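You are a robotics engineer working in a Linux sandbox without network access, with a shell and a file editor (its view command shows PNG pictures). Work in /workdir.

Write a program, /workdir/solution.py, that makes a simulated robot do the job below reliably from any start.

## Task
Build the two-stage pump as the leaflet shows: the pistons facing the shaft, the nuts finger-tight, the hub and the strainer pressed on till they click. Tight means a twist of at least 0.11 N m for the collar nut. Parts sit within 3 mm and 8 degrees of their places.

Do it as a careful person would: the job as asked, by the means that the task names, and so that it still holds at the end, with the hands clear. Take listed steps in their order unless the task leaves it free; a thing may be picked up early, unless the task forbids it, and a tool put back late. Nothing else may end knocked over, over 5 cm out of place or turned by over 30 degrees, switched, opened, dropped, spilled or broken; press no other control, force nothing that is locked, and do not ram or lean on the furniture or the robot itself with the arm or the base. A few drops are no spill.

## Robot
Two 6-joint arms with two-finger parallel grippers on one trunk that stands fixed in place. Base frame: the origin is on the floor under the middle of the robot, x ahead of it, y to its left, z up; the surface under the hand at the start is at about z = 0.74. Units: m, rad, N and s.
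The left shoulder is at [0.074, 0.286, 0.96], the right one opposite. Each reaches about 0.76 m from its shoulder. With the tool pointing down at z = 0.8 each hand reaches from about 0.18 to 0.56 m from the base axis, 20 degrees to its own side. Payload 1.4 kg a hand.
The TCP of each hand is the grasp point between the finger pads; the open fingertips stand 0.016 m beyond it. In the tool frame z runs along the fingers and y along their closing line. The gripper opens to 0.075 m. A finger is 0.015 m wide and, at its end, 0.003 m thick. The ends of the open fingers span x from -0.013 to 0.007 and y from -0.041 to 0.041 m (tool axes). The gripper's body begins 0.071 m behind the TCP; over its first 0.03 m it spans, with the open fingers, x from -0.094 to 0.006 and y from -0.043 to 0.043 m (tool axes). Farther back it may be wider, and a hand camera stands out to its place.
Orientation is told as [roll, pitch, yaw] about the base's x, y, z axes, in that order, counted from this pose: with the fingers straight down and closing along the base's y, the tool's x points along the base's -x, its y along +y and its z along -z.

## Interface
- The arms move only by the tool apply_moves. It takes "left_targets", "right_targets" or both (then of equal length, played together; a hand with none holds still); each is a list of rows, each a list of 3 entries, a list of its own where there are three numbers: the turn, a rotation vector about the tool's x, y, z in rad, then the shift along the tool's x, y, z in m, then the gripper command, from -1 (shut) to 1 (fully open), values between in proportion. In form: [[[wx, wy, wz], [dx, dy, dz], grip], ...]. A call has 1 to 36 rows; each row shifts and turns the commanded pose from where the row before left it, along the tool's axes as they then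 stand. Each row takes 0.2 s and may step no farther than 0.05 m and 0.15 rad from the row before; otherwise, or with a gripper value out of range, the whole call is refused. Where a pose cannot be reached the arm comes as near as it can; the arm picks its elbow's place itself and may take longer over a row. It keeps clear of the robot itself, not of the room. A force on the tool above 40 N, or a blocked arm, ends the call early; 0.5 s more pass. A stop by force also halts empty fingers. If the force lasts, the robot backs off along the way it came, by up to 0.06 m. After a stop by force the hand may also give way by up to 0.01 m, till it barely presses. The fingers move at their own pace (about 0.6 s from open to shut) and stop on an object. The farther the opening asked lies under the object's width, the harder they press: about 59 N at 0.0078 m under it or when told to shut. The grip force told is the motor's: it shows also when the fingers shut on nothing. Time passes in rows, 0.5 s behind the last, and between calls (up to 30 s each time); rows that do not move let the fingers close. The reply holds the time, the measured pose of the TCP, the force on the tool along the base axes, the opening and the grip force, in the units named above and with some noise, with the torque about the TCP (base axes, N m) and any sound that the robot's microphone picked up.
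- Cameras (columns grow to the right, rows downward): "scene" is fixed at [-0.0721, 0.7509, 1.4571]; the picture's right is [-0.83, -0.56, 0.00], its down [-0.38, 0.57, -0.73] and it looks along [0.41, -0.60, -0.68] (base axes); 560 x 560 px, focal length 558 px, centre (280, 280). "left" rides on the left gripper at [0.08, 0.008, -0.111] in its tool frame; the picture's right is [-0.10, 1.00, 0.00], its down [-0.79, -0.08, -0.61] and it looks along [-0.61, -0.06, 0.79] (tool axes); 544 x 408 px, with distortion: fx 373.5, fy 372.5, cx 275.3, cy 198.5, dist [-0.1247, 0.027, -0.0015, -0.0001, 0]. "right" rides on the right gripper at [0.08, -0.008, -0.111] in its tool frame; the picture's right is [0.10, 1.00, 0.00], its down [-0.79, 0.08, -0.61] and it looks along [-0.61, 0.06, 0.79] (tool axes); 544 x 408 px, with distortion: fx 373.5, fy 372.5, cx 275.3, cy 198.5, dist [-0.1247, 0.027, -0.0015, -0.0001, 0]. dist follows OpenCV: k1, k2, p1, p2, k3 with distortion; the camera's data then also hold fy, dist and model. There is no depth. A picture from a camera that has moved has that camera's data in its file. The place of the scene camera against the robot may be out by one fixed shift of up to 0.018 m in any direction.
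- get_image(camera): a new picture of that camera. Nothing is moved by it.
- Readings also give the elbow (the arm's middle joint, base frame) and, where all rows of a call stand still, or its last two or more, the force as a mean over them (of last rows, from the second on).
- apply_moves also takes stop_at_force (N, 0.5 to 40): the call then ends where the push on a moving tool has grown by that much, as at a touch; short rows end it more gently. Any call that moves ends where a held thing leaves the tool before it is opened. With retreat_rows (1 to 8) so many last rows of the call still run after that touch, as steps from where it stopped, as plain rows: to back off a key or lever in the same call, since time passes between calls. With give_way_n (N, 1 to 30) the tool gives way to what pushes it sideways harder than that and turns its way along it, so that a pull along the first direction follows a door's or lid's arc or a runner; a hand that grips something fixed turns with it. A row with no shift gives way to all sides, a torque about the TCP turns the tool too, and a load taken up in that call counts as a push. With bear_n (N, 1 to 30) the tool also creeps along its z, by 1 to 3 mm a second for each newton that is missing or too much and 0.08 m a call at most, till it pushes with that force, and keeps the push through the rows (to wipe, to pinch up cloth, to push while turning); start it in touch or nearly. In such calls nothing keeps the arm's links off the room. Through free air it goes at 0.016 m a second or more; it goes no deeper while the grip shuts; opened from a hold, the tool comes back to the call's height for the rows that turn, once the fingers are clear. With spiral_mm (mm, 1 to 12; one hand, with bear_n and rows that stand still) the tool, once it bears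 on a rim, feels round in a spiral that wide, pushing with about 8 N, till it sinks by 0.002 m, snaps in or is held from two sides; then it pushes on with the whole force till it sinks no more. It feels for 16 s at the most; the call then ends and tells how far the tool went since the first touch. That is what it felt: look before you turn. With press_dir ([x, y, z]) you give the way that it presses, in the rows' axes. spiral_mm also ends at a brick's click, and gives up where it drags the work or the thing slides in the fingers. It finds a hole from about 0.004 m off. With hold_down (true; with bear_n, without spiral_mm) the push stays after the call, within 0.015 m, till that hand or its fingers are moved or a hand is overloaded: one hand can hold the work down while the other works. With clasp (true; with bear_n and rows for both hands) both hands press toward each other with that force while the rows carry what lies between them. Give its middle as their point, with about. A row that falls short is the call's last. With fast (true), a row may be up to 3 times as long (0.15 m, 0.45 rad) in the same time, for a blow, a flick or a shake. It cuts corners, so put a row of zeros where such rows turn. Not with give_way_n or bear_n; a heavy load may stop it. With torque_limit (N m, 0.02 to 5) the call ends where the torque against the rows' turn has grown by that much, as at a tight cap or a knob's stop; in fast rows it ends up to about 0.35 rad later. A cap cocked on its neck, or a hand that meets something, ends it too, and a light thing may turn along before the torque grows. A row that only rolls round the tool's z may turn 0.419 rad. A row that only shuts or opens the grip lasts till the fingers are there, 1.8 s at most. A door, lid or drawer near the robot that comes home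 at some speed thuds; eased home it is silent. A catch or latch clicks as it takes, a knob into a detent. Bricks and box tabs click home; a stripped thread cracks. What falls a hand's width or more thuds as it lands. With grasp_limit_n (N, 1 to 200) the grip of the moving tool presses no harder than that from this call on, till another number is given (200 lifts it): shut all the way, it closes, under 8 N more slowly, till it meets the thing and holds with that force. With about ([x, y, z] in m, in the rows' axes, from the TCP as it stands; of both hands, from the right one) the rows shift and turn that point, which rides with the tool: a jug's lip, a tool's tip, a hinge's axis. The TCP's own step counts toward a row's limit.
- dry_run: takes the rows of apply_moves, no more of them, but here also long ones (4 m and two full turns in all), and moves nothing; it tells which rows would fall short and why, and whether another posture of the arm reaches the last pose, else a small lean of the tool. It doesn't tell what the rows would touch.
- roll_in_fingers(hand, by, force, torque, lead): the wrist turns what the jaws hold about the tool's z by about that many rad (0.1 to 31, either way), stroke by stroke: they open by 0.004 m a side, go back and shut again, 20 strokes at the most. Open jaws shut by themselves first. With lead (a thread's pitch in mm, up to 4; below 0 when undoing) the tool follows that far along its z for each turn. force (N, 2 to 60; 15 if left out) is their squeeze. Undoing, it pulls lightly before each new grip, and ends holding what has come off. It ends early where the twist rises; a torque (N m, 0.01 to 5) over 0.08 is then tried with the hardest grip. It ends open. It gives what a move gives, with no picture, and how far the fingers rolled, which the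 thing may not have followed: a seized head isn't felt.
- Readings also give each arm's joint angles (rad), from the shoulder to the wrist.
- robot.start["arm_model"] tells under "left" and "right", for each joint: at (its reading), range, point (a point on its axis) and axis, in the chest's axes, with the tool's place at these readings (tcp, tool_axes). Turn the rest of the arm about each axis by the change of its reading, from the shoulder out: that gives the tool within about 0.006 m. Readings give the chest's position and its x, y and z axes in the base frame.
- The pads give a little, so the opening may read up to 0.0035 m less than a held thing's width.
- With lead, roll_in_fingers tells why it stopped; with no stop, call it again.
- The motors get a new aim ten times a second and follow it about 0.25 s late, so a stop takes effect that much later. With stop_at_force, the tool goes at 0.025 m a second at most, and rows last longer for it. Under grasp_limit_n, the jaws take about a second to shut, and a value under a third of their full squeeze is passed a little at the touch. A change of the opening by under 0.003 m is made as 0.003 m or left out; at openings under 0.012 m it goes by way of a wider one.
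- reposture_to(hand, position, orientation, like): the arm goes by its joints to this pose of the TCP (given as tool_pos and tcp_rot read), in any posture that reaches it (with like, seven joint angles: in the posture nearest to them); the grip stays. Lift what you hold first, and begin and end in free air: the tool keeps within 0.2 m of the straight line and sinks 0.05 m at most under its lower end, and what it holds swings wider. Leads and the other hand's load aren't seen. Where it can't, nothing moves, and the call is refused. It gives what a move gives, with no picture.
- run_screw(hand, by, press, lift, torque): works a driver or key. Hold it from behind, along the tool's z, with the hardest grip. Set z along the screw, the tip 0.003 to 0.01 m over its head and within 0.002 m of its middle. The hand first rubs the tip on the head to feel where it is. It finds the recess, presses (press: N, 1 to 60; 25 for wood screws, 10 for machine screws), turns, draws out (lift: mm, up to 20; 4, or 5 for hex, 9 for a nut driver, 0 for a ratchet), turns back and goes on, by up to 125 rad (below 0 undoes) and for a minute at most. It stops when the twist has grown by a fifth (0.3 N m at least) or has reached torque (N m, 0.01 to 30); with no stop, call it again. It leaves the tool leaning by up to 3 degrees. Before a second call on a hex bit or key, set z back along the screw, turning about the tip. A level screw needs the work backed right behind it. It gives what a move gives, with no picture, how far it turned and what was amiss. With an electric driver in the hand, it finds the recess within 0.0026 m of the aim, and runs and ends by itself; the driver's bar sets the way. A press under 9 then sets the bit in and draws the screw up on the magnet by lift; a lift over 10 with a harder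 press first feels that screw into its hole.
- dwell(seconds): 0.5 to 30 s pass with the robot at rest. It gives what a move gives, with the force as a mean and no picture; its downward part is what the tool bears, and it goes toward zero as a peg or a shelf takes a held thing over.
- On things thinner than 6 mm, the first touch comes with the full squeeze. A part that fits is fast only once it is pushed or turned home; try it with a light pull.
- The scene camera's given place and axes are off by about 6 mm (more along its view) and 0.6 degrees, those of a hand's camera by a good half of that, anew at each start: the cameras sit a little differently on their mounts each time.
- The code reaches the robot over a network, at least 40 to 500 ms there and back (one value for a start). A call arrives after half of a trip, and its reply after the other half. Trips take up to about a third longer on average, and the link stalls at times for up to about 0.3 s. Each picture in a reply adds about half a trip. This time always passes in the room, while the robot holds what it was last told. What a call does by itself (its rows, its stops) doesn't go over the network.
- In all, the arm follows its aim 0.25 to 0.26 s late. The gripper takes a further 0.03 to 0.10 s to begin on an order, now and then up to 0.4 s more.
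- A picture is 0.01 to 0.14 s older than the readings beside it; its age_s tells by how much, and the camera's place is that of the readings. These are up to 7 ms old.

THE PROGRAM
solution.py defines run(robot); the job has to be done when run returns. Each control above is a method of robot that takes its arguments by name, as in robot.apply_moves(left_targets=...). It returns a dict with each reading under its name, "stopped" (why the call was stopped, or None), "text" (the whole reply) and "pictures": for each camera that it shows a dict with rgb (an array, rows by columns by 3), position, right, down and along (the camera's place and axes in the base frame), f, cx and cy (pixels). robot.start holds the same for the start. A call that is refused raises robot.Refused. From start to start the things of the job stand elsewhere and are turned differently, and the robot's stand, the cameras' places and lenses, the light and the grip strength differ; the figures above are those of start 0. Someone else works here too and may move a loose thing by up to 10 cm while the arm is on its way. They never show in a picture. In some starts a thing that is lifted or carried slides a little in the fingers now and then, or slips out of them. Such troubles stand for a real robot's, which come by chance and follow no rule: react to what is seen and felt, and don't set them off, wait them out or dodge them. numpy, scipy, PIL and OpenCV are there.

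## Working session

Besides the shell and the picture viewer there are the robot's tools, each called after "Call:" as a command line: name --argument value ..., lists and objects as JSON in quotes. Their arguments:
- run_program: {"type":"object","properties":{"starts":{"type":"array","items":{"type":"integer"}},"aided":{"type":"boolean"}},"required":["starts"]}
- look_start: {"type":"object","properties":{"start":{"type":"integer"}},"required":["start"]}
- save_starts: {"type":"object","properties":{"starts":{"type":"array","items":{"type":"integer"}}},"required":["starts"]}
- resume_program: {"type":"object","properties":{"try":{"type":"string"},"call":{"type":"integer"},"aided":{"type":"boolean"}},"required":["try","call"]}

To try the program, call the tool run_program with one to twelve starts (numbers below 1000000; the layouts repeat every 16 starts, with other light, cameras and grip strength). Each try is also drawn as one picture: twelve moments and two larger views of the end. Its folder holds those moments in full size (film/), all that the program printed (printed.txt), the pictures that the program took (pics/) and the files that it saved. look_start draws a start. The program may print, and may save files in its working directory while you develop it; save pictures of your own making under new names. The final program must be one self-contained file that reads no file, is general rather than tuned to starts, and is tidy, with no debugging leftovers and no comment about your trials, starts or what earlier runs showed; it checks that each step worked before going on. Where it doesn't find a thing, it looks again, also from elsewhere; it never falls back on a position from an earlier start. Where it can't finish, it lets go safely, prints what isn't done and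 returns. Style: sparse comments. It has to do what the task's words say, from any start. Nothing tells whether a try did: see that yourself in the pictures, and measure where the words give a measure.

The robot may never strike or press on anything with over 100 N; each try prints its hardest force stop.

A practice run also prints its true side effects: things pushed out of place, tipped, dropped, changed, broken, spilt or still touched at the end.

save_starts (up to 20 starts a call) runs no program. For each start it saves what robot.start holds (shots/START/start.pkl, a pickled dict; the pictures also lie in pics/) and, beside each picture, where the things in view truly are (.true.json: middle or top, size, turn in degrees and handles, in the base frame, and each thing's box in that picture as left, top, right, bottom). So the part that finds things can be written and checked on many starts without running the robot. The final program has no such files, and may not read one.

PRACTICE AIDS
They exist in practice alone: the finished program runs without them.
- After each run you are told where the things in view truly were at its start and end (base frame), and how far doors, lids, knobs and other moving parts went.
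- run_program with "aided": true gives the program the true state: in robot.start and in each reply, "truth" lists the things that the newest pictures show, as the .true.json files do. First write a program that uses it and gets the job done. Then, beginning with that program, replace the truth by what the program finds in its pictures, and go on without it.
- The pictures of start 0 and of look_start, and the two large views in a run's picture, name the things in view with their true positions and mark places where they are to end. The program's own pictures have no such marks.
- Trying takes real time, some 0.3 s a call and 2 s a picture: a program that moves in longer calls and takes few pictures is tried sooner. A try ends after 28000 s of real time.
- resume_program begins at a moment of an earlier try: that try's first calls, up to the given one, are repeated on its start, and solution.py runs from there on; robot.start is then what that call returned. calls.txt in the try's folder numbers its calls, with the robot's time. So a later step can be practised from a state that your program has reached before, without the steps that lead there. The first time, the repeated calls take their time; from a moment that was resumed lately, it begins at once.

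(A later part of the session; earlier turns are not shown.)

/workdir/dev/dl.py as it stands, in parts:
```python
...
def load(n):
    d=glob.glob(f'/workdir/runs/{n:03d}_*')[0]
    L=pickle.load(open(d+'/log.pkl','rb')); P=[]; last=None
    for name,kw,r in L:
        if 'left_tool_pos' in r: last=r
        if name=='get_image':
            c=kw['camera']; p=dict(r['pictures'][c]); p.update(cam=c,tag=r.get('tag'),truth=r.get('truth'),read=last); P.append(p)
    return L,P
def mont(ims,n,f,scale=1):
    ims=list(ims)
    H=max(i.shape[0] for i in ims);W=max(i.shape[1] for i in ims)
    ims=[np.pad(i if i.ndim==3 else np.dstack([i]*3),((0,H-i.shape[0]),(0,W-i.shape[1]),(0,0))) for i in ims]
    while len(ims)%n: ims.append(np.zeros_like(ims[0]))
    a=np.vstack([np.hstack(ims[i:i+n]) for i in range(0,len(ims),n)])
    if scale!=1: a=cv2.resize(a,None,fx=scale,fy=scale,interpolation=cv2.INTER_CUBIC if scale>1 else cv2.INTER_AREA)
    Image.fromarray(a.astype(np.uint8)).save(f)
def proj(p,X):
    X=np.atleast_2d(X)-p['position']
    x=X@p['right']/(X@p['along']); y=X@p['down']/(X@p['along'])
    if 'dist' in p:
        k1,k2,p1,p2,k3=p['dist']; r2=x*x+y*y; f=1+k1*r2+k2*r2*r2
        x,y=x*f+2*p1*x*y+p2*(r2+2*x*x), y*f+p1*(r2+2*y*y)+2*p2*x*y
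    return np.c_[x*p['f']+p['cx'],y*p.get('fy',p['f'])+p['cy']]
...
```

```bash
mkdir -p /workdir/src; cd /workdir/src; cat > 00_base.py <<'E'
"""Assembles the two-stage pump of the leaflet with two arms and their hand cameras."""
import math

import cv2
import numpy as np
from scipy.spatial import ConvexHull
from scipy.spatial.transform import Rotation

MM = 1e-3
DEG = math.pi / 180
X, Y, Z = np.eye(3)


# ---------------------------------------------------------------- rigid frames

def rot(vector):
    return cv2.Rodrigues(np.array(vector, float))[0]


def rotvec(matrix):
    return Rotation.from_matrix(matrix[:3, :3]).as_rotvec()


def frame(position=(0, 0, 0), rotation=None):
    result = np.eye(4)
    result[:3, 3] = position
    if rotation is not None:
        result[:3, :3] = rotation
    return result


def flat(x=0.0, y=0.0, z=0.0, yaw=0.0):
    return frame((x, y, z), rot(Z * yaw))


def twist(vector):
    return frame(vector[:3], rot(vector[3:]))


def untwist(pose):
    return np.r_[pose[:3, 3], rotvec(pose)]


def inv(pose):
    return frame(-pose[:3, :3].T @ pose[:3, 3], pose[:3, :3].T)


def carry(pose, points):
    return np.asarray(points) @ pose[:3, :3].T + pose[:3, 3]


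def shifted(pose, vector):
    return frame(pose[:3, 3] + vector, pose[:3, :3])


def turned(pose, vector, about=None):
    about = pose[:3, 3] if about is None else about
    return frame(about, rot(vector)) @ frame(-about) @ pose


def yaw_of(pose):
    return math.atan2(pose[1, 0], pose[0, 0])


def tilt_of(pose):
    return math.acos(np.clip(pose[2, 2], -1, 1))


def wrap(angle, period=2 * math.pi):
    return (angle + period / 2) % period - period / 2


def norm(vector):
    return np.linalg.norm(vector, axis=-1)


def unit(vector):
    return vector / np.maximum(norm(vector)[..., None], 1e-12)


def polar(radius, angle):
    return np.stack([radius * np.cos(angle), radius * np.sin(angle)], -1)


E
cat > 10_shape.py <<'E'
# ---------------------------------------------------------------- solid models (drawn in mm)

def circle(radius, at=(0, 0)):
    return polar(radius, np.arange(48) * math.pi / 24) + at


def box(x0, x1, y0, y1):
    return np.array([[x0, y0], [x1, y0], [x1, y1], [x0, y1]], float)


def hexagon(across, at=(0, 0), turn=0.0):
    return polar(across / math.sqrt(3), turn + np.arange(6) * math.pi / 3) + at


def around(*outlines):
    points = np.vstack(outlines)
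    return points[ConvexHull(points).vertices]


def spun(outline, angle):
    return np.asarray(outline, float) @ rot(Z * angle)[:2, :2].T


class Prism:
    def __init__(self, outline, z0, z1, colour=None, cut=False, pose=None, rims=(1, 1), sides=1):
        self.outline, self.z0, self.z1 = np.asarray(outline, float), z0, z1
        self.colour, self.cut, self.rims, self.sides = colour, cut, rims, sides
        self.pose = np.eye(4) if pose is None else pose
        self.origin = self.outline.min(0) - 1
        self.mask = np.zeros(tuple((np.ptp(self.outline, axis=0) * 5 + 11).astype(int))[::-1], np.uint8)
        cv2.fillPoly(self.mask, [np.round((self.outline - self.origin) * 80).astype(np.int32)], 1, shift=4)

    def corners(self):
        return carry(self.pose, np.vstack([np.c_[self.outline, np.full(len(self.outline), z)]
                                           for z in (self.z0, self.z1)]))

    def holds(self, points):
        local = carry(inv(self.pose), points)
        cell = np.clip(np.round((local[:, :2] - self.origin) * 5), 0, np.array(self.mask.shape[::-1]) - 1).astype(int)
        return (self.mask[cell[:, 1], cell[:, 0]] > 0) & (local[:, 2] > self.z0) & (local[:, 2] < self.z1)

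    def edges(self, step):
        """Rows of point, tangent, two face normals, weight and the smoothness of the side there."""
        ring = np.c_[self.outline, np.zeros(len(self.outline))]
        legs = np.roll(ring, -1, 0) - ring
        out = np.cross(unit(legs), Z)
        stations = np.r_[0, np.cumsum(norm(legs))]
        count = max(16, int(stations[-1] / step))
        along = (np.arange(count) + 0.5) * stations[-1] / count
        leg = np.searchsorted(stations, along) - 1
        points = ring[leg] + unit(legs)[leg] * (along - stations[leg])[:, None]
        rows = []
        for z, up, weight in zip((self.z0, self.z1), (-Z, Z), self.rims):
            rows.append(np.c_[points + Z * z, unit(legs)[leg], out[leg], np.tile(np.r_[up, weight, 0], (count, 1))])
        before = np.roll(out, 1, 0)
        smooth = (before * out).sum(1) > 0.9
        levels = max(1, int((self.z1 - self.z0) / step))
        for z in self.z0 + (np.arange(levels) + 0.5) * (self.z1 - self.z0) / levels:
            rows.append(np.c_[ring + Z * z, np.tile(Z, (len(ring), 1)), before, out,
                              np.full(len(ring), self.sides), smooth])
        rows = np.vstack(rows)
        rows[:, :3] = carry(self.pose, rows[:, :3])
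        rows[:, 3:12] = (rows[:, 3:12].reshape(-1, 3) @ self.pose[:3, :3].T).reshape(-1, 9)
        return rows

    def faces(self, step):
        """Rows of point and normal on both ends."""
        low, high = self.outline.min(0), self.outline.max(0)
        grid = np.mgrid[low[0]:high[0]:step, low[1]:high[1]:step].reshape(2, -1).T + step / 3
        rows = np.vstack([np.c_[grid, np.tile(np.r_[z, up], (len(grid), 1))] for z, up in ((self.z0, -Z), (self.z1, Z))])
        return np.c_[carry(self.pose, rows[:, :3]), rows[:, 3:] @ self.pose[:3, :3].T]


class Wedge:
    """The convex hull of some points."""
    colour, cut = None, False

    def __init__(self, points, weight=1):
        self.hull, self.weight = ConvexHull(np.array(points, float)), weight

    def corners(self):
        return self.hull.points

    def holds(self, points):
        return (points @ self.hull.equations[:, :3].T + self.hull.equations[:, 3] < 0).all(1)

    def edges(self, step):
        rows, normals = [], self.hull.equations[:, :3]
        for face, others in enumerate(self.hull.neighbors):
            for k, other in enumerate(others):
                if other > face and normals[face] @ normals[other] < 0.94:
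                    a, b = self.hull.points[np.delete(self.hull.simplices[face], k)]
                    count = int(norm(b - a) / step) + 1
                    rows += [np.r_[a + (b - a) * (i + 0.5) / count, unit(b - a), normals[face], normals[other],
                                   self.weight, 0] for i in range(count)]
        return np.array(rows)


def hole(outline, z0, z1, **options):
    return Prism(outline, z0, z1, cut=True, **options)


class Shape:
    """A solid made of pieces added and cut in turn, with the edges and colours that a camera sees of it."""

    def __init__(self, pieces, step=1.5, cell=0.6):
        self.pieces, self.cell = pieces, cell * MM
        corners = np.vstack([piece.corners() for piece in pieces if not piece.cut])
        self.low, self.high = corners.min(0) * MM, corners.max(0) * MM
        self.middle, self.radius = (self.low + self.high) / 2, norm(self.high - self.low) / 2
        self.hull = corners[ConvexHull(corners).vertices] * MM
        self.voxels = self._voxels(cell)
        self._edges(step)
        self._colours(step)

    def _piece_at(self, points):
        which = np.full(len(points), -1)
        for index, piece in enumerate(self.pieces):
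            which[piece.holds(points)] = -1 if piece.cut else index
        return which

    def _voxels(self, cell):
        size = np.ceil((self.high - self.low) / self.cell).astype(int) + 2
        voxels = np.zeros(size, bool)
        for piece in self.pieces:
            span = (piece.corners() * MM - self.low) / self.cell + 1
            first, last = np.maximum(span.min(0).astype(int), 1), np.minimum(span.max(0).astype(int) + 1, size - 1)
            part = tuple(slice(a, b) for a, b in zip(first, last))
            centres = (np.mgrid[part].reshape(3, -1).T - 0.5) * cell + self.low / MM
            voxels[part][piece.holds(centres).reshape(last - first)] = not piece.cut
        return voxels

    def _edges(self, step):
        rows = np.vstack([piece.edges(step) for piece in self.pieces])
        rows = rows[rows[:, 12] > 0]
        smooth = rows[:, 13] > 0
        first = unit(rows[:, 6:9] + rows[:, 9:12])
        second = np.cross(rows[:, 3:6], first)
        sides = np.array([first, second, -first, -second])
        filled = np.array([self._piece_at(rows[:, :3] + 0.45 * side) for side in sides])
        paint = np.array([str(piece.colour) for piece in self.pieces] + ["air"])[filled]
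        count = (filled >= 0).sum(0)
        two_tone = (count == 2) & np.array([len(set(column)) > 2 for column in paint.T])
        keep = np.where(smooth, (filled[0] >= 0) != (filled[2] >= 0), (count % 2 == 1) | two_tone)
        rows, away = rows[keep], unit(((filled < 0)[..., None] * sides).sum(0))[keep]
        self.points, self.tangents, self.weights = rows[:, :3] * MM, rows[:, 3:6], rows[:, 12]
        self.normals, self.smooth = rows[:, 6:12].reshape(-1, 2, 3), smooth[keep]
        self.away = np.where(self.smooth[:, None], first[keep] * np.where(filled[0, keep] < 0, 1, -1)[:, None], away)

    def _colours(self, step):
        spots, self.colours = [np.zeros((0, 6))], []
        for index, piece in enumerate(self.pieces):
            if piece.colour:
                rows = piece.faces(1.6 * step)
                inner = np.all([self._piece_at(rows[:, :3] - 0.2 * rows[:, 3:] + 0.8 * side) == index
                                for side in np.vstack([piece.pose[:3, :2].T, -piece.pose[:3, :2].T])], 0)
                rows = rows[inner & (self._piece_at(rows[:, :3] + 0.3 * rows[:, 3:]) < 0)]
                spots.append(rows)
                self.colours += [piece.colour] * len(rows)
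        spots = np.vstack(spots)
        self.spots, self.spot_normals, self.colours = spots[:, :3] * MM, spots[:, 3:], np.array(self.colours)

    def holds(self, points):
        cell = np.clip((points - self.low) / self.cell + 1, 0, np.array(self.voxels.shape) - 1).astype(np.int32)
        return self.voxels[cell[..., 0], cell[..., 1], cell[..., 2]]

    def hides(self, points, eye):
        rays = eye - points
        rays = np.where(np.abs(rays) < 1e-9, 1e-9, rays)
        near, far = (self.low - points) / rays, (self.high - points) / rays
        enter, leave = np.maximum(np.minimum(near, far).max(1), 0), np.minimum(np.maximum(near, far).min(1), 1)
        hit = enter < leave
        if hit.any():
            count = int(min(70, ((leave - enter) * norm(rays))[hit].max() / self.cell / 1.5)) + 2
            steps = enter[hit, None] + (leave - enter)[hit, None] * np.linspace(0, 1, count) ** 1.3
            hit[hit] = self.holds(points[hit, None] + rays[hit, None] * steps[..., None]).any(1)
        return hit

    def outline(self, eye):
        """Indices of the edge samples that can be seen from the eye."""
        facing = np.einsum("ijk,ik->ij", self.normals, eye - self.points)
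        index = np.flatnonzero(~self.smooth | (facing[:, 0] * facing[:, 1] < 0))
        return index[~self.hides(self.points[index] + self.away[index] * self.cell * 1.2, eye)]


E
cat > 20_view.py <<'E'
# ---------------------------------------------------------------- pictures and model fitting

class View:
    """A picture with the pose of its camera; `blocked` marks the pixels that show the fingers."""

    def __init__(self, picture):
        self.rgb = picture["rgb"]
        axes = np.array([picture["right"], picture["down"], picture["along"]], float).T
        self.told = frame(picture["position"], Rotation.from_matrix(axes).as_matrix())
        self.pose = self.told
        self.focal = np.array([picture["f"], picture.get("fy", picture["f"])])
        self.centre = np.array([picture["cx"], picture["cy"]])
        self.dist = np.array(picture.get("dist", np.zeros(5)), float)
        self.blocked = np.zeros(self.rgb.shape[:2], bool)
        self._slopes = None

    @property
    def slopes(self):
        if self._slopes is None:
            tone = cv2.GaussianBlur(np.sqrt(self.rgb.astype(np.float32) + 10) * 16, (0, 0), 0.6)
            self._slopes = [cv2.Scharr(tone, cv2.CV_32F, *order, scale=1 / 32) for order in ((1, 0), (0, 1))]
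        return self._slopes

    def pixels(self, points):
        local = (points - self.pose[:3, 3]) @ self.pose[:3, :3]
        x, y = np.moveaxis(np.clip(local[..., :2] / np.maximum(local[..., 2:], 1e-3), -1.3, 1.3), -1, 0)
        k1, k2, p1, p2, k3 = self.dist
        r2 = x * x + y * y
        gain = 1 + r2 * (k1 + r2 * (k2 + r2 * k3))
        return np.stack([x * gain + 2 * p1 * x * y + p2 * (r2 + 2 * x * x),
                         y * gain + p1 * (r2 + 2 * y * y) + 2 * p2 * x * y], -1) * self.focal + self.centre

    def on_level(self, pixels, height):
        matrix = np.array([[self.focal[0], 0, self.centre[0]], [0, self.focal[1], self.centre[1]], [0, 0, 1]])
        plain = cv2.undistortPoints(np.array(pixels, float).reshape(-1, 1, 2), matrix, self.dist)[:, 0]
        rays = np.c_[plain, np.ones(len(plain))] @ self.pose[:3, :3].T
        return self.pose[:3, 3] + rays * ((height - self.pose[2, 3]) / np.minimum(rays[:, 2], -1e-3))[:, None]

    def shows(self, pixels, margin=3):
        size = np.array(self.rgb.shape[1::-1])
        cell = np.clip(np.round(pixels), 0, size - 1).astype(int)
        return ((pixels > margin) & (pixels < size - 1 - margin)).all(-1) & ~self.blocked[cell[..., 1], cell[..., 0]]

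    def clear(self, points, others):
        """Which of the points are in the picture and hidden by none of the (shape, pose) pairs."""
        seen = self.shows(self.pixels(points))
        for shape, pose in others:
            if seen.any():
                back = inv(pose)
                seen[seen] = ~shape.hides(carry(back, points[seen]), carry(back, self.pose[:3, 3]))
        return seen

    def edges(self, shape, pose, others=()):
        """Visible edge samples of a shape: their indices, places, pixels, normals in the picture and weights."""
        index = shape.outline(carry(inv(pose), self.pose[:3, 3]))
        index = index[self.clear(carry(pose, shape.points[index] + shape.away[index] * 1.3 * MM), others)]
        points = carry(pose, shape.points[index])
        pixels = self.pixels(points)
        along = self.pixels(points + shape.tangents[index] @ pose[:3, :3].T * 0.1 * MM) - pixels
        length = norm(along) * norm(points - self.pose[:3, 3]) / (0.1 * MM * self.focal[0])
        return index, points, pixels, unit(along)[:, ::-1] * [1, -1], shape.weights[index] * np.minimum(length, 1)

    def crossings(self, pixels, normals, reach):
        """Offsets and strengths of the picture's edges that lie across each normal."""
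        offsets = np.arange(-reach - 0.5, reach + 0.6, 0.5)
        grid = (pixels[:, None] + normals[:, None] * offsets[:, None]).astype(np.float32)
        gx, gy = (cv2.remap(slope, grid, None, cv2.INTER_LINEAR) for slope in self.slopes)
        across = ((gx * normals[:, :1, None] + gy * normals[:, 1:, None]) ** 2).mean(2)
        power = np.sqrt(across)
        left, middle, right = power[:, :-2], power[:, 1:-1], power[:, 2:]
        aligned = (across / ((gx ** 2 + gy ** 2).mean(2) + 1e-6))[:, 1:-1] ** 2
        strength = (middle > left) & (middle >= right) & self.shows(grid[:, 1:-1], 1)
        strength = strength * aligned * middle ** 2 / (middle ** 2 + 5.0 ** 2)
        return offsets[1:-1] + 0.25 * (left - right) / np.minimum(left - 2 * middle + right, -1e-6), strength


class Fit:
    """The pose at which some shapes lie on the edges of the pictures.

    Each sight is (view, shape, pose, others). All poses are moved alike: by `move`, a twist in the frame `about`
    whose expected size is `sigma`.
    """

    def __init__(self, sights, about, sigma, reaches=(6, 3, 2), start=None):
        sigma = np.maximum(sigma, 1e-7)
        prior = np.diag(sigma ** -2.0)
        state = np.zeros(6) if start is None else np.array(start, float)
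        self.quality, self.count, self.info = 0.0, 0.0, np.zeros((6, 6))
        for reach in reaches:
            rows = [row for row in (self._rows(sight, about, state, reach) for sight in sights) if row]
            if not rows:
                break
            jacobian, offsets, strength, weight = (np.concatenate(column) for column in zip(*rows))
            step = np.zeros(6)
            for blur in np.geomspace(reach * 0.55, max(0.6, reach * 0.2), 7):
                pull = strength * np.exp(-0.5 * ((offsets - (jacobian @ step)[:, None]) / blur) ** 2)
                total = pull.sum(1)
                aim = (pull * offsets).sum(1) / (total + 1e-9)
                trust = weight * total / (total + 0.25) / (1.5 + blur) ** 2
                self.info = jacobian.T @ (jacobian * trust[:, None])
                step = np.linalg.solve(self.info + prior, jacobian.T @ (trust * aim) - prior @ state)
            state = state + step
            match = (strength * np.exp(-0.5 * (offsets - (jacobian @ step)[:, None]) ** 2 / 0.9 ** 2)).max(1)
            self.count = weight.sum()
            self.quality = (weight * match).sum() / (self.count + 5)
        self.state = state
        self.spread = np.sqrt(np.diag(np.linalg.inv(self.info + prior)))
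        self.move = about @ twist(state) @ inv(about)

    @staticmethod
    def _rows(sight, about, state, reach):
        view, shape, pose, others = sight
        moved = about @ twist(state)
        move = moved @ inv(about)
        others = [(other[0], move @ other[1]) if other[2:] else other for other in others]
        _, points, pixels, normals, weight = view.edges(shape, move @ pose, others)
        if len(points) == 0:
            return None
        axes = about[:3, :3].T
        nudges = [np.broadcast_to(axis, points.shape) for axis in axes]
        nudges += [np.cross(axis, points - moved[:3, 3]) for axis in axes]
        jacobian = np.stack([((view.pixels(points + 1e-5 * nudge) - pixels) * normals).sum(1) * 1e5
                             for nudge in nudges], 1)
        return (jacobian, *view.crossings(pixels, normals, reach), weight)


E
cd ../dev; cat > lib.py <<'E'
import glob,sys,os,time
sys.path.insert(0,'/workdir/dev')
from dl import *
for _f in sorted(glob.glob('/workdir/src/*.py')):
    exec(compile(open(_f).read(),_f,'exec'),globals())
def overlay(v,items,s=2,roi=None,col=(255,255,0)):
    im=cv2.resize(v.rgb,None,fx=s,fy=s,interpolation=cv2.INTER_CUBIC)
    for it in items:
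        _,_,px,n,w=v.edges(it[0],it[1],it[2] if len(it)>2 else ())
        for u in px:
            q=np.round((u+0.5)*s-0.5).astype(int)
            if s>=4: cv2.circle(im,tuple(int(a) for a in q),1,col,-1)
            else: im[max(q[1],0):q[1]+1+(s>2),max(q[0],0):q[0]+1+(s>2)]=col
    if roi is not None:
        c,r=roi; c=np.round(np.array(c)*s).astype(int); r=int(r*s); im=np.pad(im,((r,r),(r,r),(0,0)))[max(c[1],0):max(c[1],0)+2*r,max(c[0],0):max(c[0],0)+2*r]
    return im[::-1,::-1]
E
cat > t1.py <<'E'
from lib import *
STUDS=[polar(47,a*DEG) for a in (90,210,330)]
def pump(g):
    pcs=[Prism(box(-g['px'],g['px'],-g['py'],g['py']),0,10,rims=(0.5,1)),Prism(box(-g['tx'],-80,-g['ty'],g['ty']),0,10,rims=(0.5,1)),
     Prism(around(circle(g['R']),circle(g['r'],(-g['ix'],0))),10,g['top'],rims=(0.3,1)),
     hole(circle(g['pr']),g['floor'],60),hole(circle(g['pr'],(0,-g['iy'])),g['floor'],60),
     hole(circle(g['hr']),12,40),hole(circle(g['hr'],(0,-g['iy'])),12,40),hole(circle(g['ir'],(-g['ix'],0)),15,60)]
    for a in (90,210,330): pcs.append(Prism(circle(g['sr'],polar(g['sR'],a*DEG)),30,g['st']))
    for sx in (1,-1):
        for sy in (1,-1): pcs.append(Prism(circle(g['wr'],(sx*g['bx'],sy*g['by'])),9,11.5,rims=(0,1)))
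    return Shape(pcs,step=2.5,cell=1.0)
G=dict(px=85,py=100,tx=112,ty=30,R=63,r=22,ix=88,top=42,pr=18.7,floor=27.5,iy=30,hr=6.4,ir=8,sr=4,sR=47,st=92.5,wr=6.5,bx=75,by=90)
if __name__=='__main__':
    t=time.time(); S=pump(G); print(time.time()-t,len(S.points))
    L,P=load(7)
    D={1:([-1.2486,2.215,-1.3829],[2.2952,-0.4386,0.3276]),7:([-1.9296,-1.5707,0.6608],[2.7089,-0.3509,0.153]),13:([-1.1502,-1.9909,-3.3503],[2.3174,-0.167,-0.0464]),17:([-1.5269,-0.1689,-7.6648],[1.8775,0.0975,-0.2075])}
    W=flat(0.3975,0.0988,0.74,0.6*DEG); ims=[]
    for i,(dp,dr) in D.items():
        v=View(P[i]); v.pose=shifted(turned(v.told,np.array(dr)*DEG),np.array(dp)*MM)
        t=time.time(); f=Fit([(v,S,W,())],W,np.r_[[0.005]*3,[0.03]*3]); print(f.state,f.quality,f.count,f.spread,time.time()-t)
        ims.append(overlay(v,[(S,f.move@W)],2,col=(255,0,0))[300:,:1000])
    mont(ims,2,'../tmp/a.png',0.9)
E
python3 t1.py
```

```text
0.15163373947143555 6508
[ 0.0011 -0.0001 -0.0004  0.0039 -0.0293  0.0003] 0.4943730157182272 617.116558463838 [0.0002 0.0001 0.0003 0.0026 0.003  0.0021] 0.04172205924987793
[ 0.0006  0.001   0.0005  0.0065 -0.01   -0.0033] 0.46528682150543527 493.4355886652428 [0.0002 0.0003 0.0004 0.0028 0.0024 0.0024] 0.0301210880279541
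[ 0.0006  0.0001  0.0003  0.0029  0.0029 -0.0037] 0.4947755780303071 469.2802734799708 [0.0002 0.0001 0.0004 0.0028 0.004  0.0025] 0.028605222702026367
[ 0.0007  0.     -0.0011 -0.0096 -0.0133 -0.0024] 0.4214760151098034 499.90613013775464 [0.0002 0.0003 0.0004 0.003  0.0025 0.0024] 0.028159379959106445
```

View /workdir/tmp/a.png

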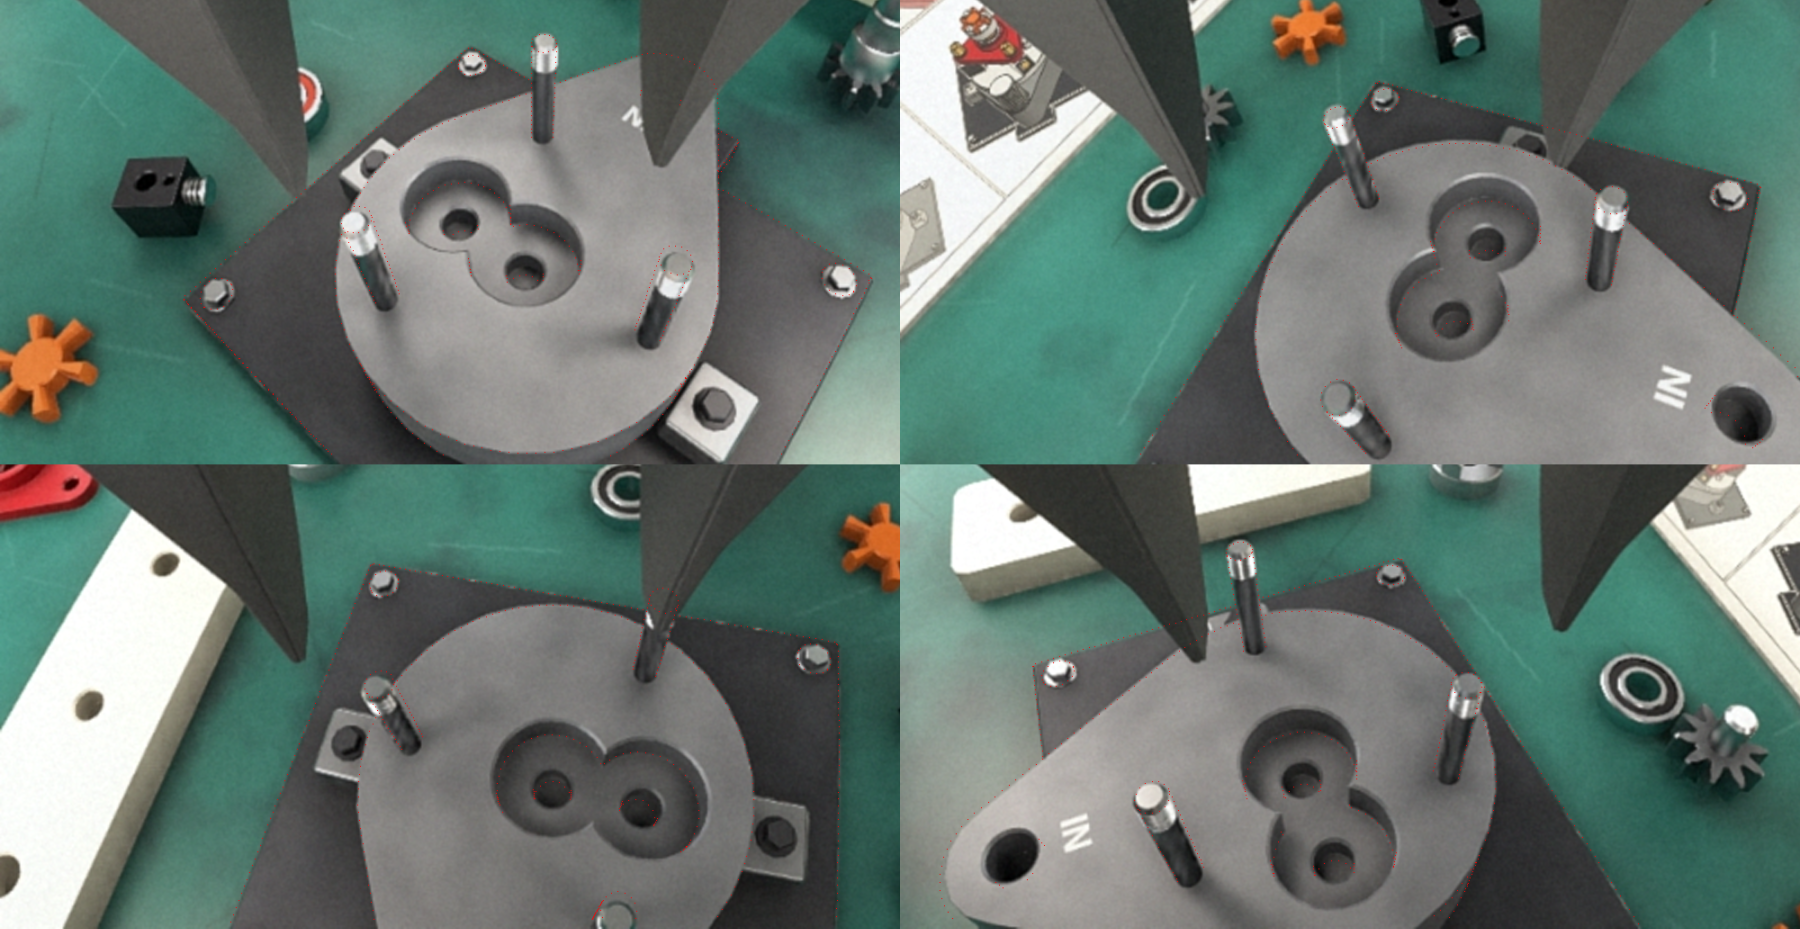

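```bash
cd /workdir/dev; python3 - <<'E'
from lib import *
L,P=load(4)
print([p['read']['right_opening'] for p in P])
g=lambda im:(255*(im/255.)**0.6).astype(np.uint8)
mont([g(P[i]['rgb']) for i in (5,1,2,4)],2,'../tmp/a.png',1.5)
p=P[5]; v=View(p); r=p['read']
T=frame(r['right_tool_pos'],Rotation.from_euler('xyz',r['right_tcp_rot']).as_matrix()@np.diag([-1,1,-1]))
print(inv(T)@v.told)
L,P=load(7); p=P[5]; v=View(p); r=p['read']
T=frame(r['left_tool_pos'],Rotation.from_euler('xyz',r['left_tcp_rot']).as_matrix()@np.diag([-1,1,-1]))
print(inv(T)@v.told)
E
```

```text
[0.056, 0.038, 0.019, 0.008, 0.0, 0.075]
[[ 0.0973 -0.7882 -0.6076  0.0811]
 [ 0.9953  0.0761  0.0607 -0.0082]
 [-0.0016 -0.6107  0.7919 -0.1104]
 [ 0.      0.      0.      1.    ]]
[[-0.0973 -0.7877 -0.6083  0.0799]
 [ 0.9953 -0.0759 -0.0609  0.0076]
 [ 0.0018 -0.6114  0.7913 -0.111 ]
 [ 0.      0.      0.      1.    ]]
```

View /workdir/tmp/a.png

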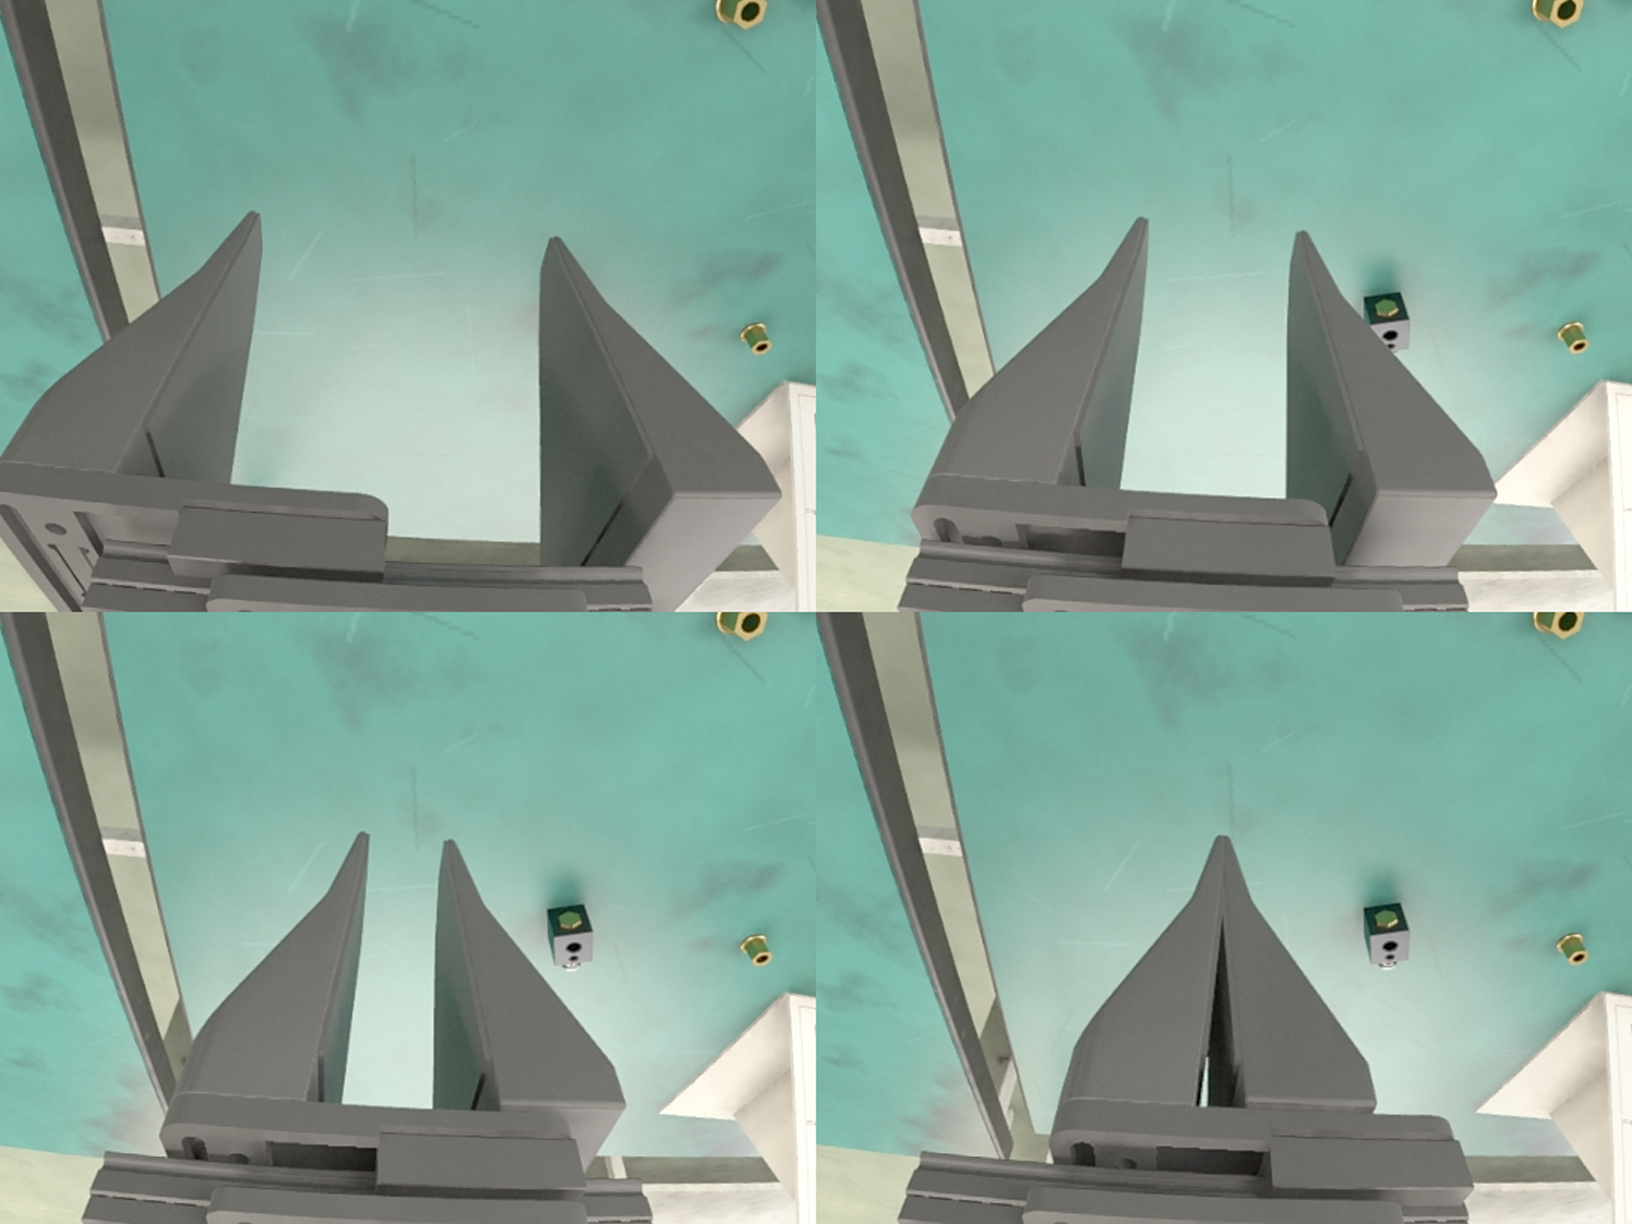

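```bash
cd /workdir/dev; cat > t2.py <<'E'
from lib import *
from scipy.optimize import least_squares
L,P=load(4)
v=View(P[5]); 
Xn=frame((0.08,-0.008,-0.111),Rotation.from_matrix(np.array([[0.0973,-0.788,-0.608],[0.9953,0.076,0.0608],[-0.0017,-0.611,0.7916]])).as_matrix())
v.pose=Xn
off={75:(0,0),37.5:(816,0),18.75:(0,612),0:(816,612)}
O=dict(
ti={(1,75):(552,237),(1,37.5):(1297,232),(1,18.75):(445,840),(-1,75):(260,213),(-1,37.5):(1148,219),(-1,18.75):(369,834)},
to={(1,75):(559,237),(1,37.5):(1305,232),(1,18.75):(453,840),(-1,75):(251,212),(-1,37.5):(1139,218),(-1,18.75):(360,833)},
bi={(1,75):(541,268),(1,37.5):(1290,262),(1,18.75):(440,870),(-1,75):(262,243),(-1,37.5):(1147,250)},
knee={(1,75):(606,304),(1,37.5):(1340,296),(1,18.75):(484,903),(1,0):(1250,899),(-1,75):(201,271),(-1,37.5):(1103,277),(-1,18.75):(328,892),(-1,0):(1190,901)},
sh={(1,75):(765,452),(1,37.5):(1484,454),(1,18.75):(615,1064),(1,0):(1368,1063),(-1,75):(42,398),(-1,37.5):(953,420),(-1,18.75):(199,1040),(-1,0):(1076,1046)},
base={(1,75):(781,492),(1,37.5):(1496,494),(1,18.75):(624,1104)},
ib={(1,75):(674,493),(1,37.5):(1378,495),(1,18.75):(502,1104)},
kink={(1,75):(654,452),(1,37.5):(1366,454)})
for k,o in O.items():
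    def res(x):
        return np.concatenate([v.pixels(np.array([x[0],x[3]*(len(o)>3)+s*(x[1]+op/2),x[2]])*MM)-((np.array(u)-off[op]+0.5)/1.5-0.5) for (s,op),u in o.items()])
    s=least_squares(res,[0,0,0,0.]); print(k,s.x,np.std(s.fun))
ims=[]
for s in range(16):
    d=pickle.load(open(f'../shots/{s}/start.pkl','rb'))
    ims.append(d['pictures']['right']['rgb'][110:310,120:420])
mont(ims,4,'../tmp/a.png')
E
python3 t2.py
```

```text
ti [ 7.3832  0.4531 14.1146 -2.1778] 0.29236058684454175
to [ 7.2619  2.6947 14.57   -2.3065] 0.2663681626221399
bi [-3.2292  0.6782 15.8703 -2.3752] 0.43770047426777803
knee [  8.9326   6.8149 -14.7821  -2.374 ] 1.3855503743839157
sh [  7.9661  24.2754 -54.6671  -1.0549] 3.267052645166759
base [  7.7094  23.0104 -62.6078   0.    ] 0.5693720002504972
ib [  7.3123   3.4201 -62.8991   0.    ] 0.9088066674146565
kink [  5.5413   3.7858 -53.5251   0.    ] 1.3478263191641957
```

View /workdir/tmp/a.png

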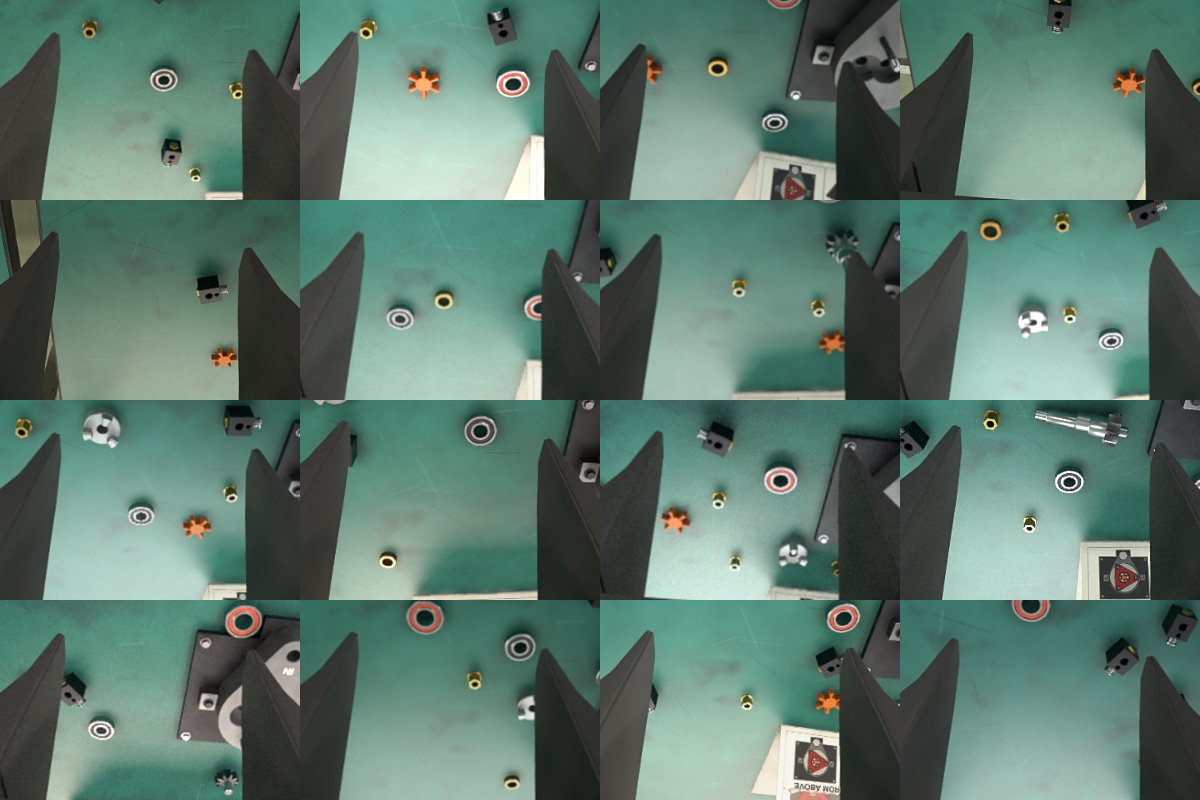

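```bash
cd /workdir/dev; cat > geo.py <<'E'
from lib import *
from scipy.spatial import cKDTree
def shape_derivs(build,g,keys,step,cell):
    S=Shape(build(g),step=step,cell=cell)
    rows=lambda g:np.vstack([p.edges(step) for p in build(g)])
    r0=rows(g); idx=cKDTree(np.c_[r0[:,:3]*MM,r0[:,3:6]*1e-3]).query(np.c_[S.points,S.tangents*1e-3])[1]
    D=np.zeros((len(idx),len(keys),3))
    for j,k in enumerate(keys):
        for e in (1e-5,-1e-5,1e-6):
            r=rows({**g,k:g[k]+e})
            if r.shape==r0.shape and np.abs(r-r0)[:,:3].max()<1e-3: D[:,j]=(r-r0)[idx,:3]/e*MM; break
        else: print('no deriv',k)
    return S,D
def optimise(builds,g,keys,groups,reaches=(5,4,3,3,2,2,2),step=1.5,cell=0.6,gsig=3.0,extra=None,verbose=True):
    """groups: list of dict(about, sigma, state, sights=[(view,name,pose,others(S)->list)])"""
    g=dict(g); g0=dict(g); nk=len(keys)
    for reach in reaches:
        SD={n:shape_derivs(b,g,keys,step,cell) for n,b in builds.items()}
        n=nk+6*len(groups); rows=[]
        for gi,G in enumerate(groups):
            about=G['about']; moved=about@twist(G['state']); mv=moved@inv(about)
            for view,name,pose,others in G['sights']:
                S,D=SD[name]; ps=mv@pose
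                idx,pts,px,nr,w=view.edges(S,ps,[((SD[o][0] if isinstance(o,str) else o),mv@op) for o,op in others])
                if len(idx)==0: continue
                ax=about[:3,:3].T
                nud=[D[idx,j]@ps[:3,:3].T for j in range(nk)]+[np.broadcast_to(a,pts.shape) for a in ax]+[np.cross(a,pts-moved[:3,3]) for a in ax]
                J=np.stack([((view.pixels(pts+1e-4*u)-px)*nr).sum(1)*1e4 for u in nud],1)
                rows.append((np.r_[np.arange(nk),nk+6*gi+np.arange(6)],J,*view.crossings(px,nr,reach),w))
        gs=np.array([gsig.get(k,3.0) if isinstance(gsig,dict) else gsig for k in keys])
        pr=np.r_[gs**-2.0,np.concatenate([np.maximum(G['sigma'],1e-7)**-2.0 for G in groups])]
        cur=np.r_[[g[k]-g0[k] for k in keys],np.concatenate([G['state'] for G in groups])]
        st=np.zeros(n)
        for blur in np.geomspace(reach*.55,max(.6,reach*.2),6):
            H=np.diag(pr); b=-pr*cur
            for ix,J,off,s,w in rows:
                pull=s*np.exp(-.5*((off-(J@st[ix])[:,None])/blur)**2); tot=pull.sum(1); aim=(pull*off).sum(1)/(tot+1e-9); tr=w*tot/(tot+.25)/(1.5+blur)**2
                H[np.ix_(ix,ix)]+=J.T@(J*tr[:,None]); b[ix]+=J.T@(tr*aim)
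            st=np.linalg.solve(H,b)
        q=[(w*(s*np.exp(-.5*(off-(J@st[ix])[:,None])**2/.81)).max(1)).sum()/(w.sum()+5) for ix,J,off,s,w in rows]
        for j,k in enumerate(keys): g[k]+=st[j]
        for gi,G in enumerate(groups): G['state']=G['state']+st[nk+6*gi:nk+6*gi+6]
    sd=np.sqrt(np.diag(np.linalg.inv(H)))
    if verbose: print('q mean %.3f min %.3f'%(np.mean(q),np.min(q)),' '.join(f'{k}={g[k]:.2f}({sd[j]:.2f})' for j,k in enumerate(keys)))
    return g,{n:Shape(b(g),step=step,cell=cell) for n,b in builds.items()},q
R0=np.diag([-1.,1,-1])
def toolpose(r,h): return frame(r[h+'_tool_pos'],Rotation.from_euler('xyz',r[h+'_tcp_rot']).as_matrix()@R0)
def nominal(h):
    s=1 if h=='right' else -1
    return frame((0.08,-0.008*s,-0.111),Rotation.from_matrix(np.array([[0.0973*s,-0.788,-0.608],[0.9953,0.076*s,0.0608*s],[-0.0017*s,-0.611,0.7916]])).as_matrix())
E
cat > t3.py <<'E'
from geo import *
def finger(g,s):
    p='p' if s>0 else 'm'
    def level(z,xf,xb,yi,yo,yb): return [(xf,s*yi,z),(xf,s*yo,z),(xb,s*yi,z),(xb,s*yb,z)]
    zk,zs=g['zk'+p],-50
    xb=lambda z:g['xb']+(g['xs']-g['xb'])*(g['zt']-z)/(g['zt']-zs)
    tip=level(g['zt'],g['xt'],g['xb'],g['yt'],g['yo'],g['yo'])
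    knee=level(zk,g['xk'],xb(zk),g['yk'],g['ko'+p],g['yk']+3)
    top=level(zs,g['xf'],g['xs'],g['ys'],g['so'+p],g['ys']+3)
    return [Wedge(tip+knee),Wedge(knee+top)]
g=dict(zkp=-15,zkm=-15,xb=-3.5,xs=-50,zt=15.5,xt=7,yt=0.3,yo=2.7,xk=7.5,yk=0.6,kop=6.8,kom=6.8,xf=7.5,ys=2.5,sop=21,som=21)
groups=[]
def add(h,pics,init=None):
    Xn=nominal(h); sights=[]
    for p,op in pics:
        v=View(p); v.pose=Xn; v.blocked[290:]=True
        for s,n in ((1,'p'),(-1,'m')): sights.append((v,n,frame((0,s*op/2,0)),()))
    groups.append(dict(about=Xn,sigma=np.r_[[0.002]*3,[0.004]*3],state=np.zeros(6),sights=sights,h=h))
L,P=load(4); add('right',[(p,o) for p,o in zip(P,[.05625,.0375,.01875,.0075,0,.075]) if o>0.01])
for s in range(16):
    d=pickle.load(open(f'../shots/{s}/start.pkl','rb'))
    for h in ('left','right'): add(h,[(d['pictures'][h],0.075)])
B={'p':lambda g:finger(g,1),'m':lambda g:finger(g,-1)}
S={n:Shape(b(g)) for n,b in B.items()}
for G in groups:
    f=Fit([(v,S[n],p,()) for v,n,p,_ in G['sights']],G['about'],G['sigma'],reaches=(22,12,8,5,3)); G['state']=f.state
g,S,q=optimise(B,g,list(g),groups,reaches=(8,5,4,3,3,2,2),gsig=dict(xs=15))
st=np.array([G['state'] for G in groups]); print(st.mean(0)*1e3,st.std(0)*1e3,np.round(q,2))
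ims=[]
for G in (groups[0],groups[1],groups[4]):
    mv=G['about']@twist(G['state'])@inv(G['about'])
    ims.append(overlay(G['sights'][-1][0],[(S[n],mv@p) for v,n,p,_ in G['sights'][-2:]],3,col=(255,0,0))[330:850,100:1500])
mont(ims,1,'../tmp/a.png')
E
python3 t3.py
```

```text
q mean 0.523 min 0.394 zkp=-11.86(0.61) zkm=-11.99(0.60) xb=-5.62(0.51) xs=-62.88(1.30) zt=14.46(0.54) xt=6.24(0.45) yt=-0.03(0.14) yo=2.87(0.17) xk=6.08(0.41) yk=0.78(0.11) kop=7.65(0.20) kom=7.66(0.20) xf=7.38(0.43) ys=4.05(0.15) sop=22.16(0.24) som=21.93(0.24)
[-0.5679 -0.4901  0.698   0.1137 -0.2216 -0.1169] [1.8756 1.5406 4.8652 1.4015 1.4536 2.1859] [0.55 0.55 0.48 0.51 0.58 0.56 0.63 0.56 0.41 0.59 0.49 0.53 0.55 0.54 0.62 0.56 0.52 0.49 0.51 0.59 0.5  0.47 0.52 0.51 0.53 0.42 0.56 0.48 0.6  0.39 0.52 0.51 0.45 0.55 0.46 0.52 0.61 0.54 0.52
 0.55 0.53 0.64 0.5  0.57 0.51 0.41 0.48 0.48 0.52 0.46 0.4  0.51 0.5  0.44 0.51 0.55 0.57 0.55 0.51 0.52 0.46 0.52 0.51 0.5  0.65 0.56 0.53 0.59 0.53 0.51 0.58 0.51]
```

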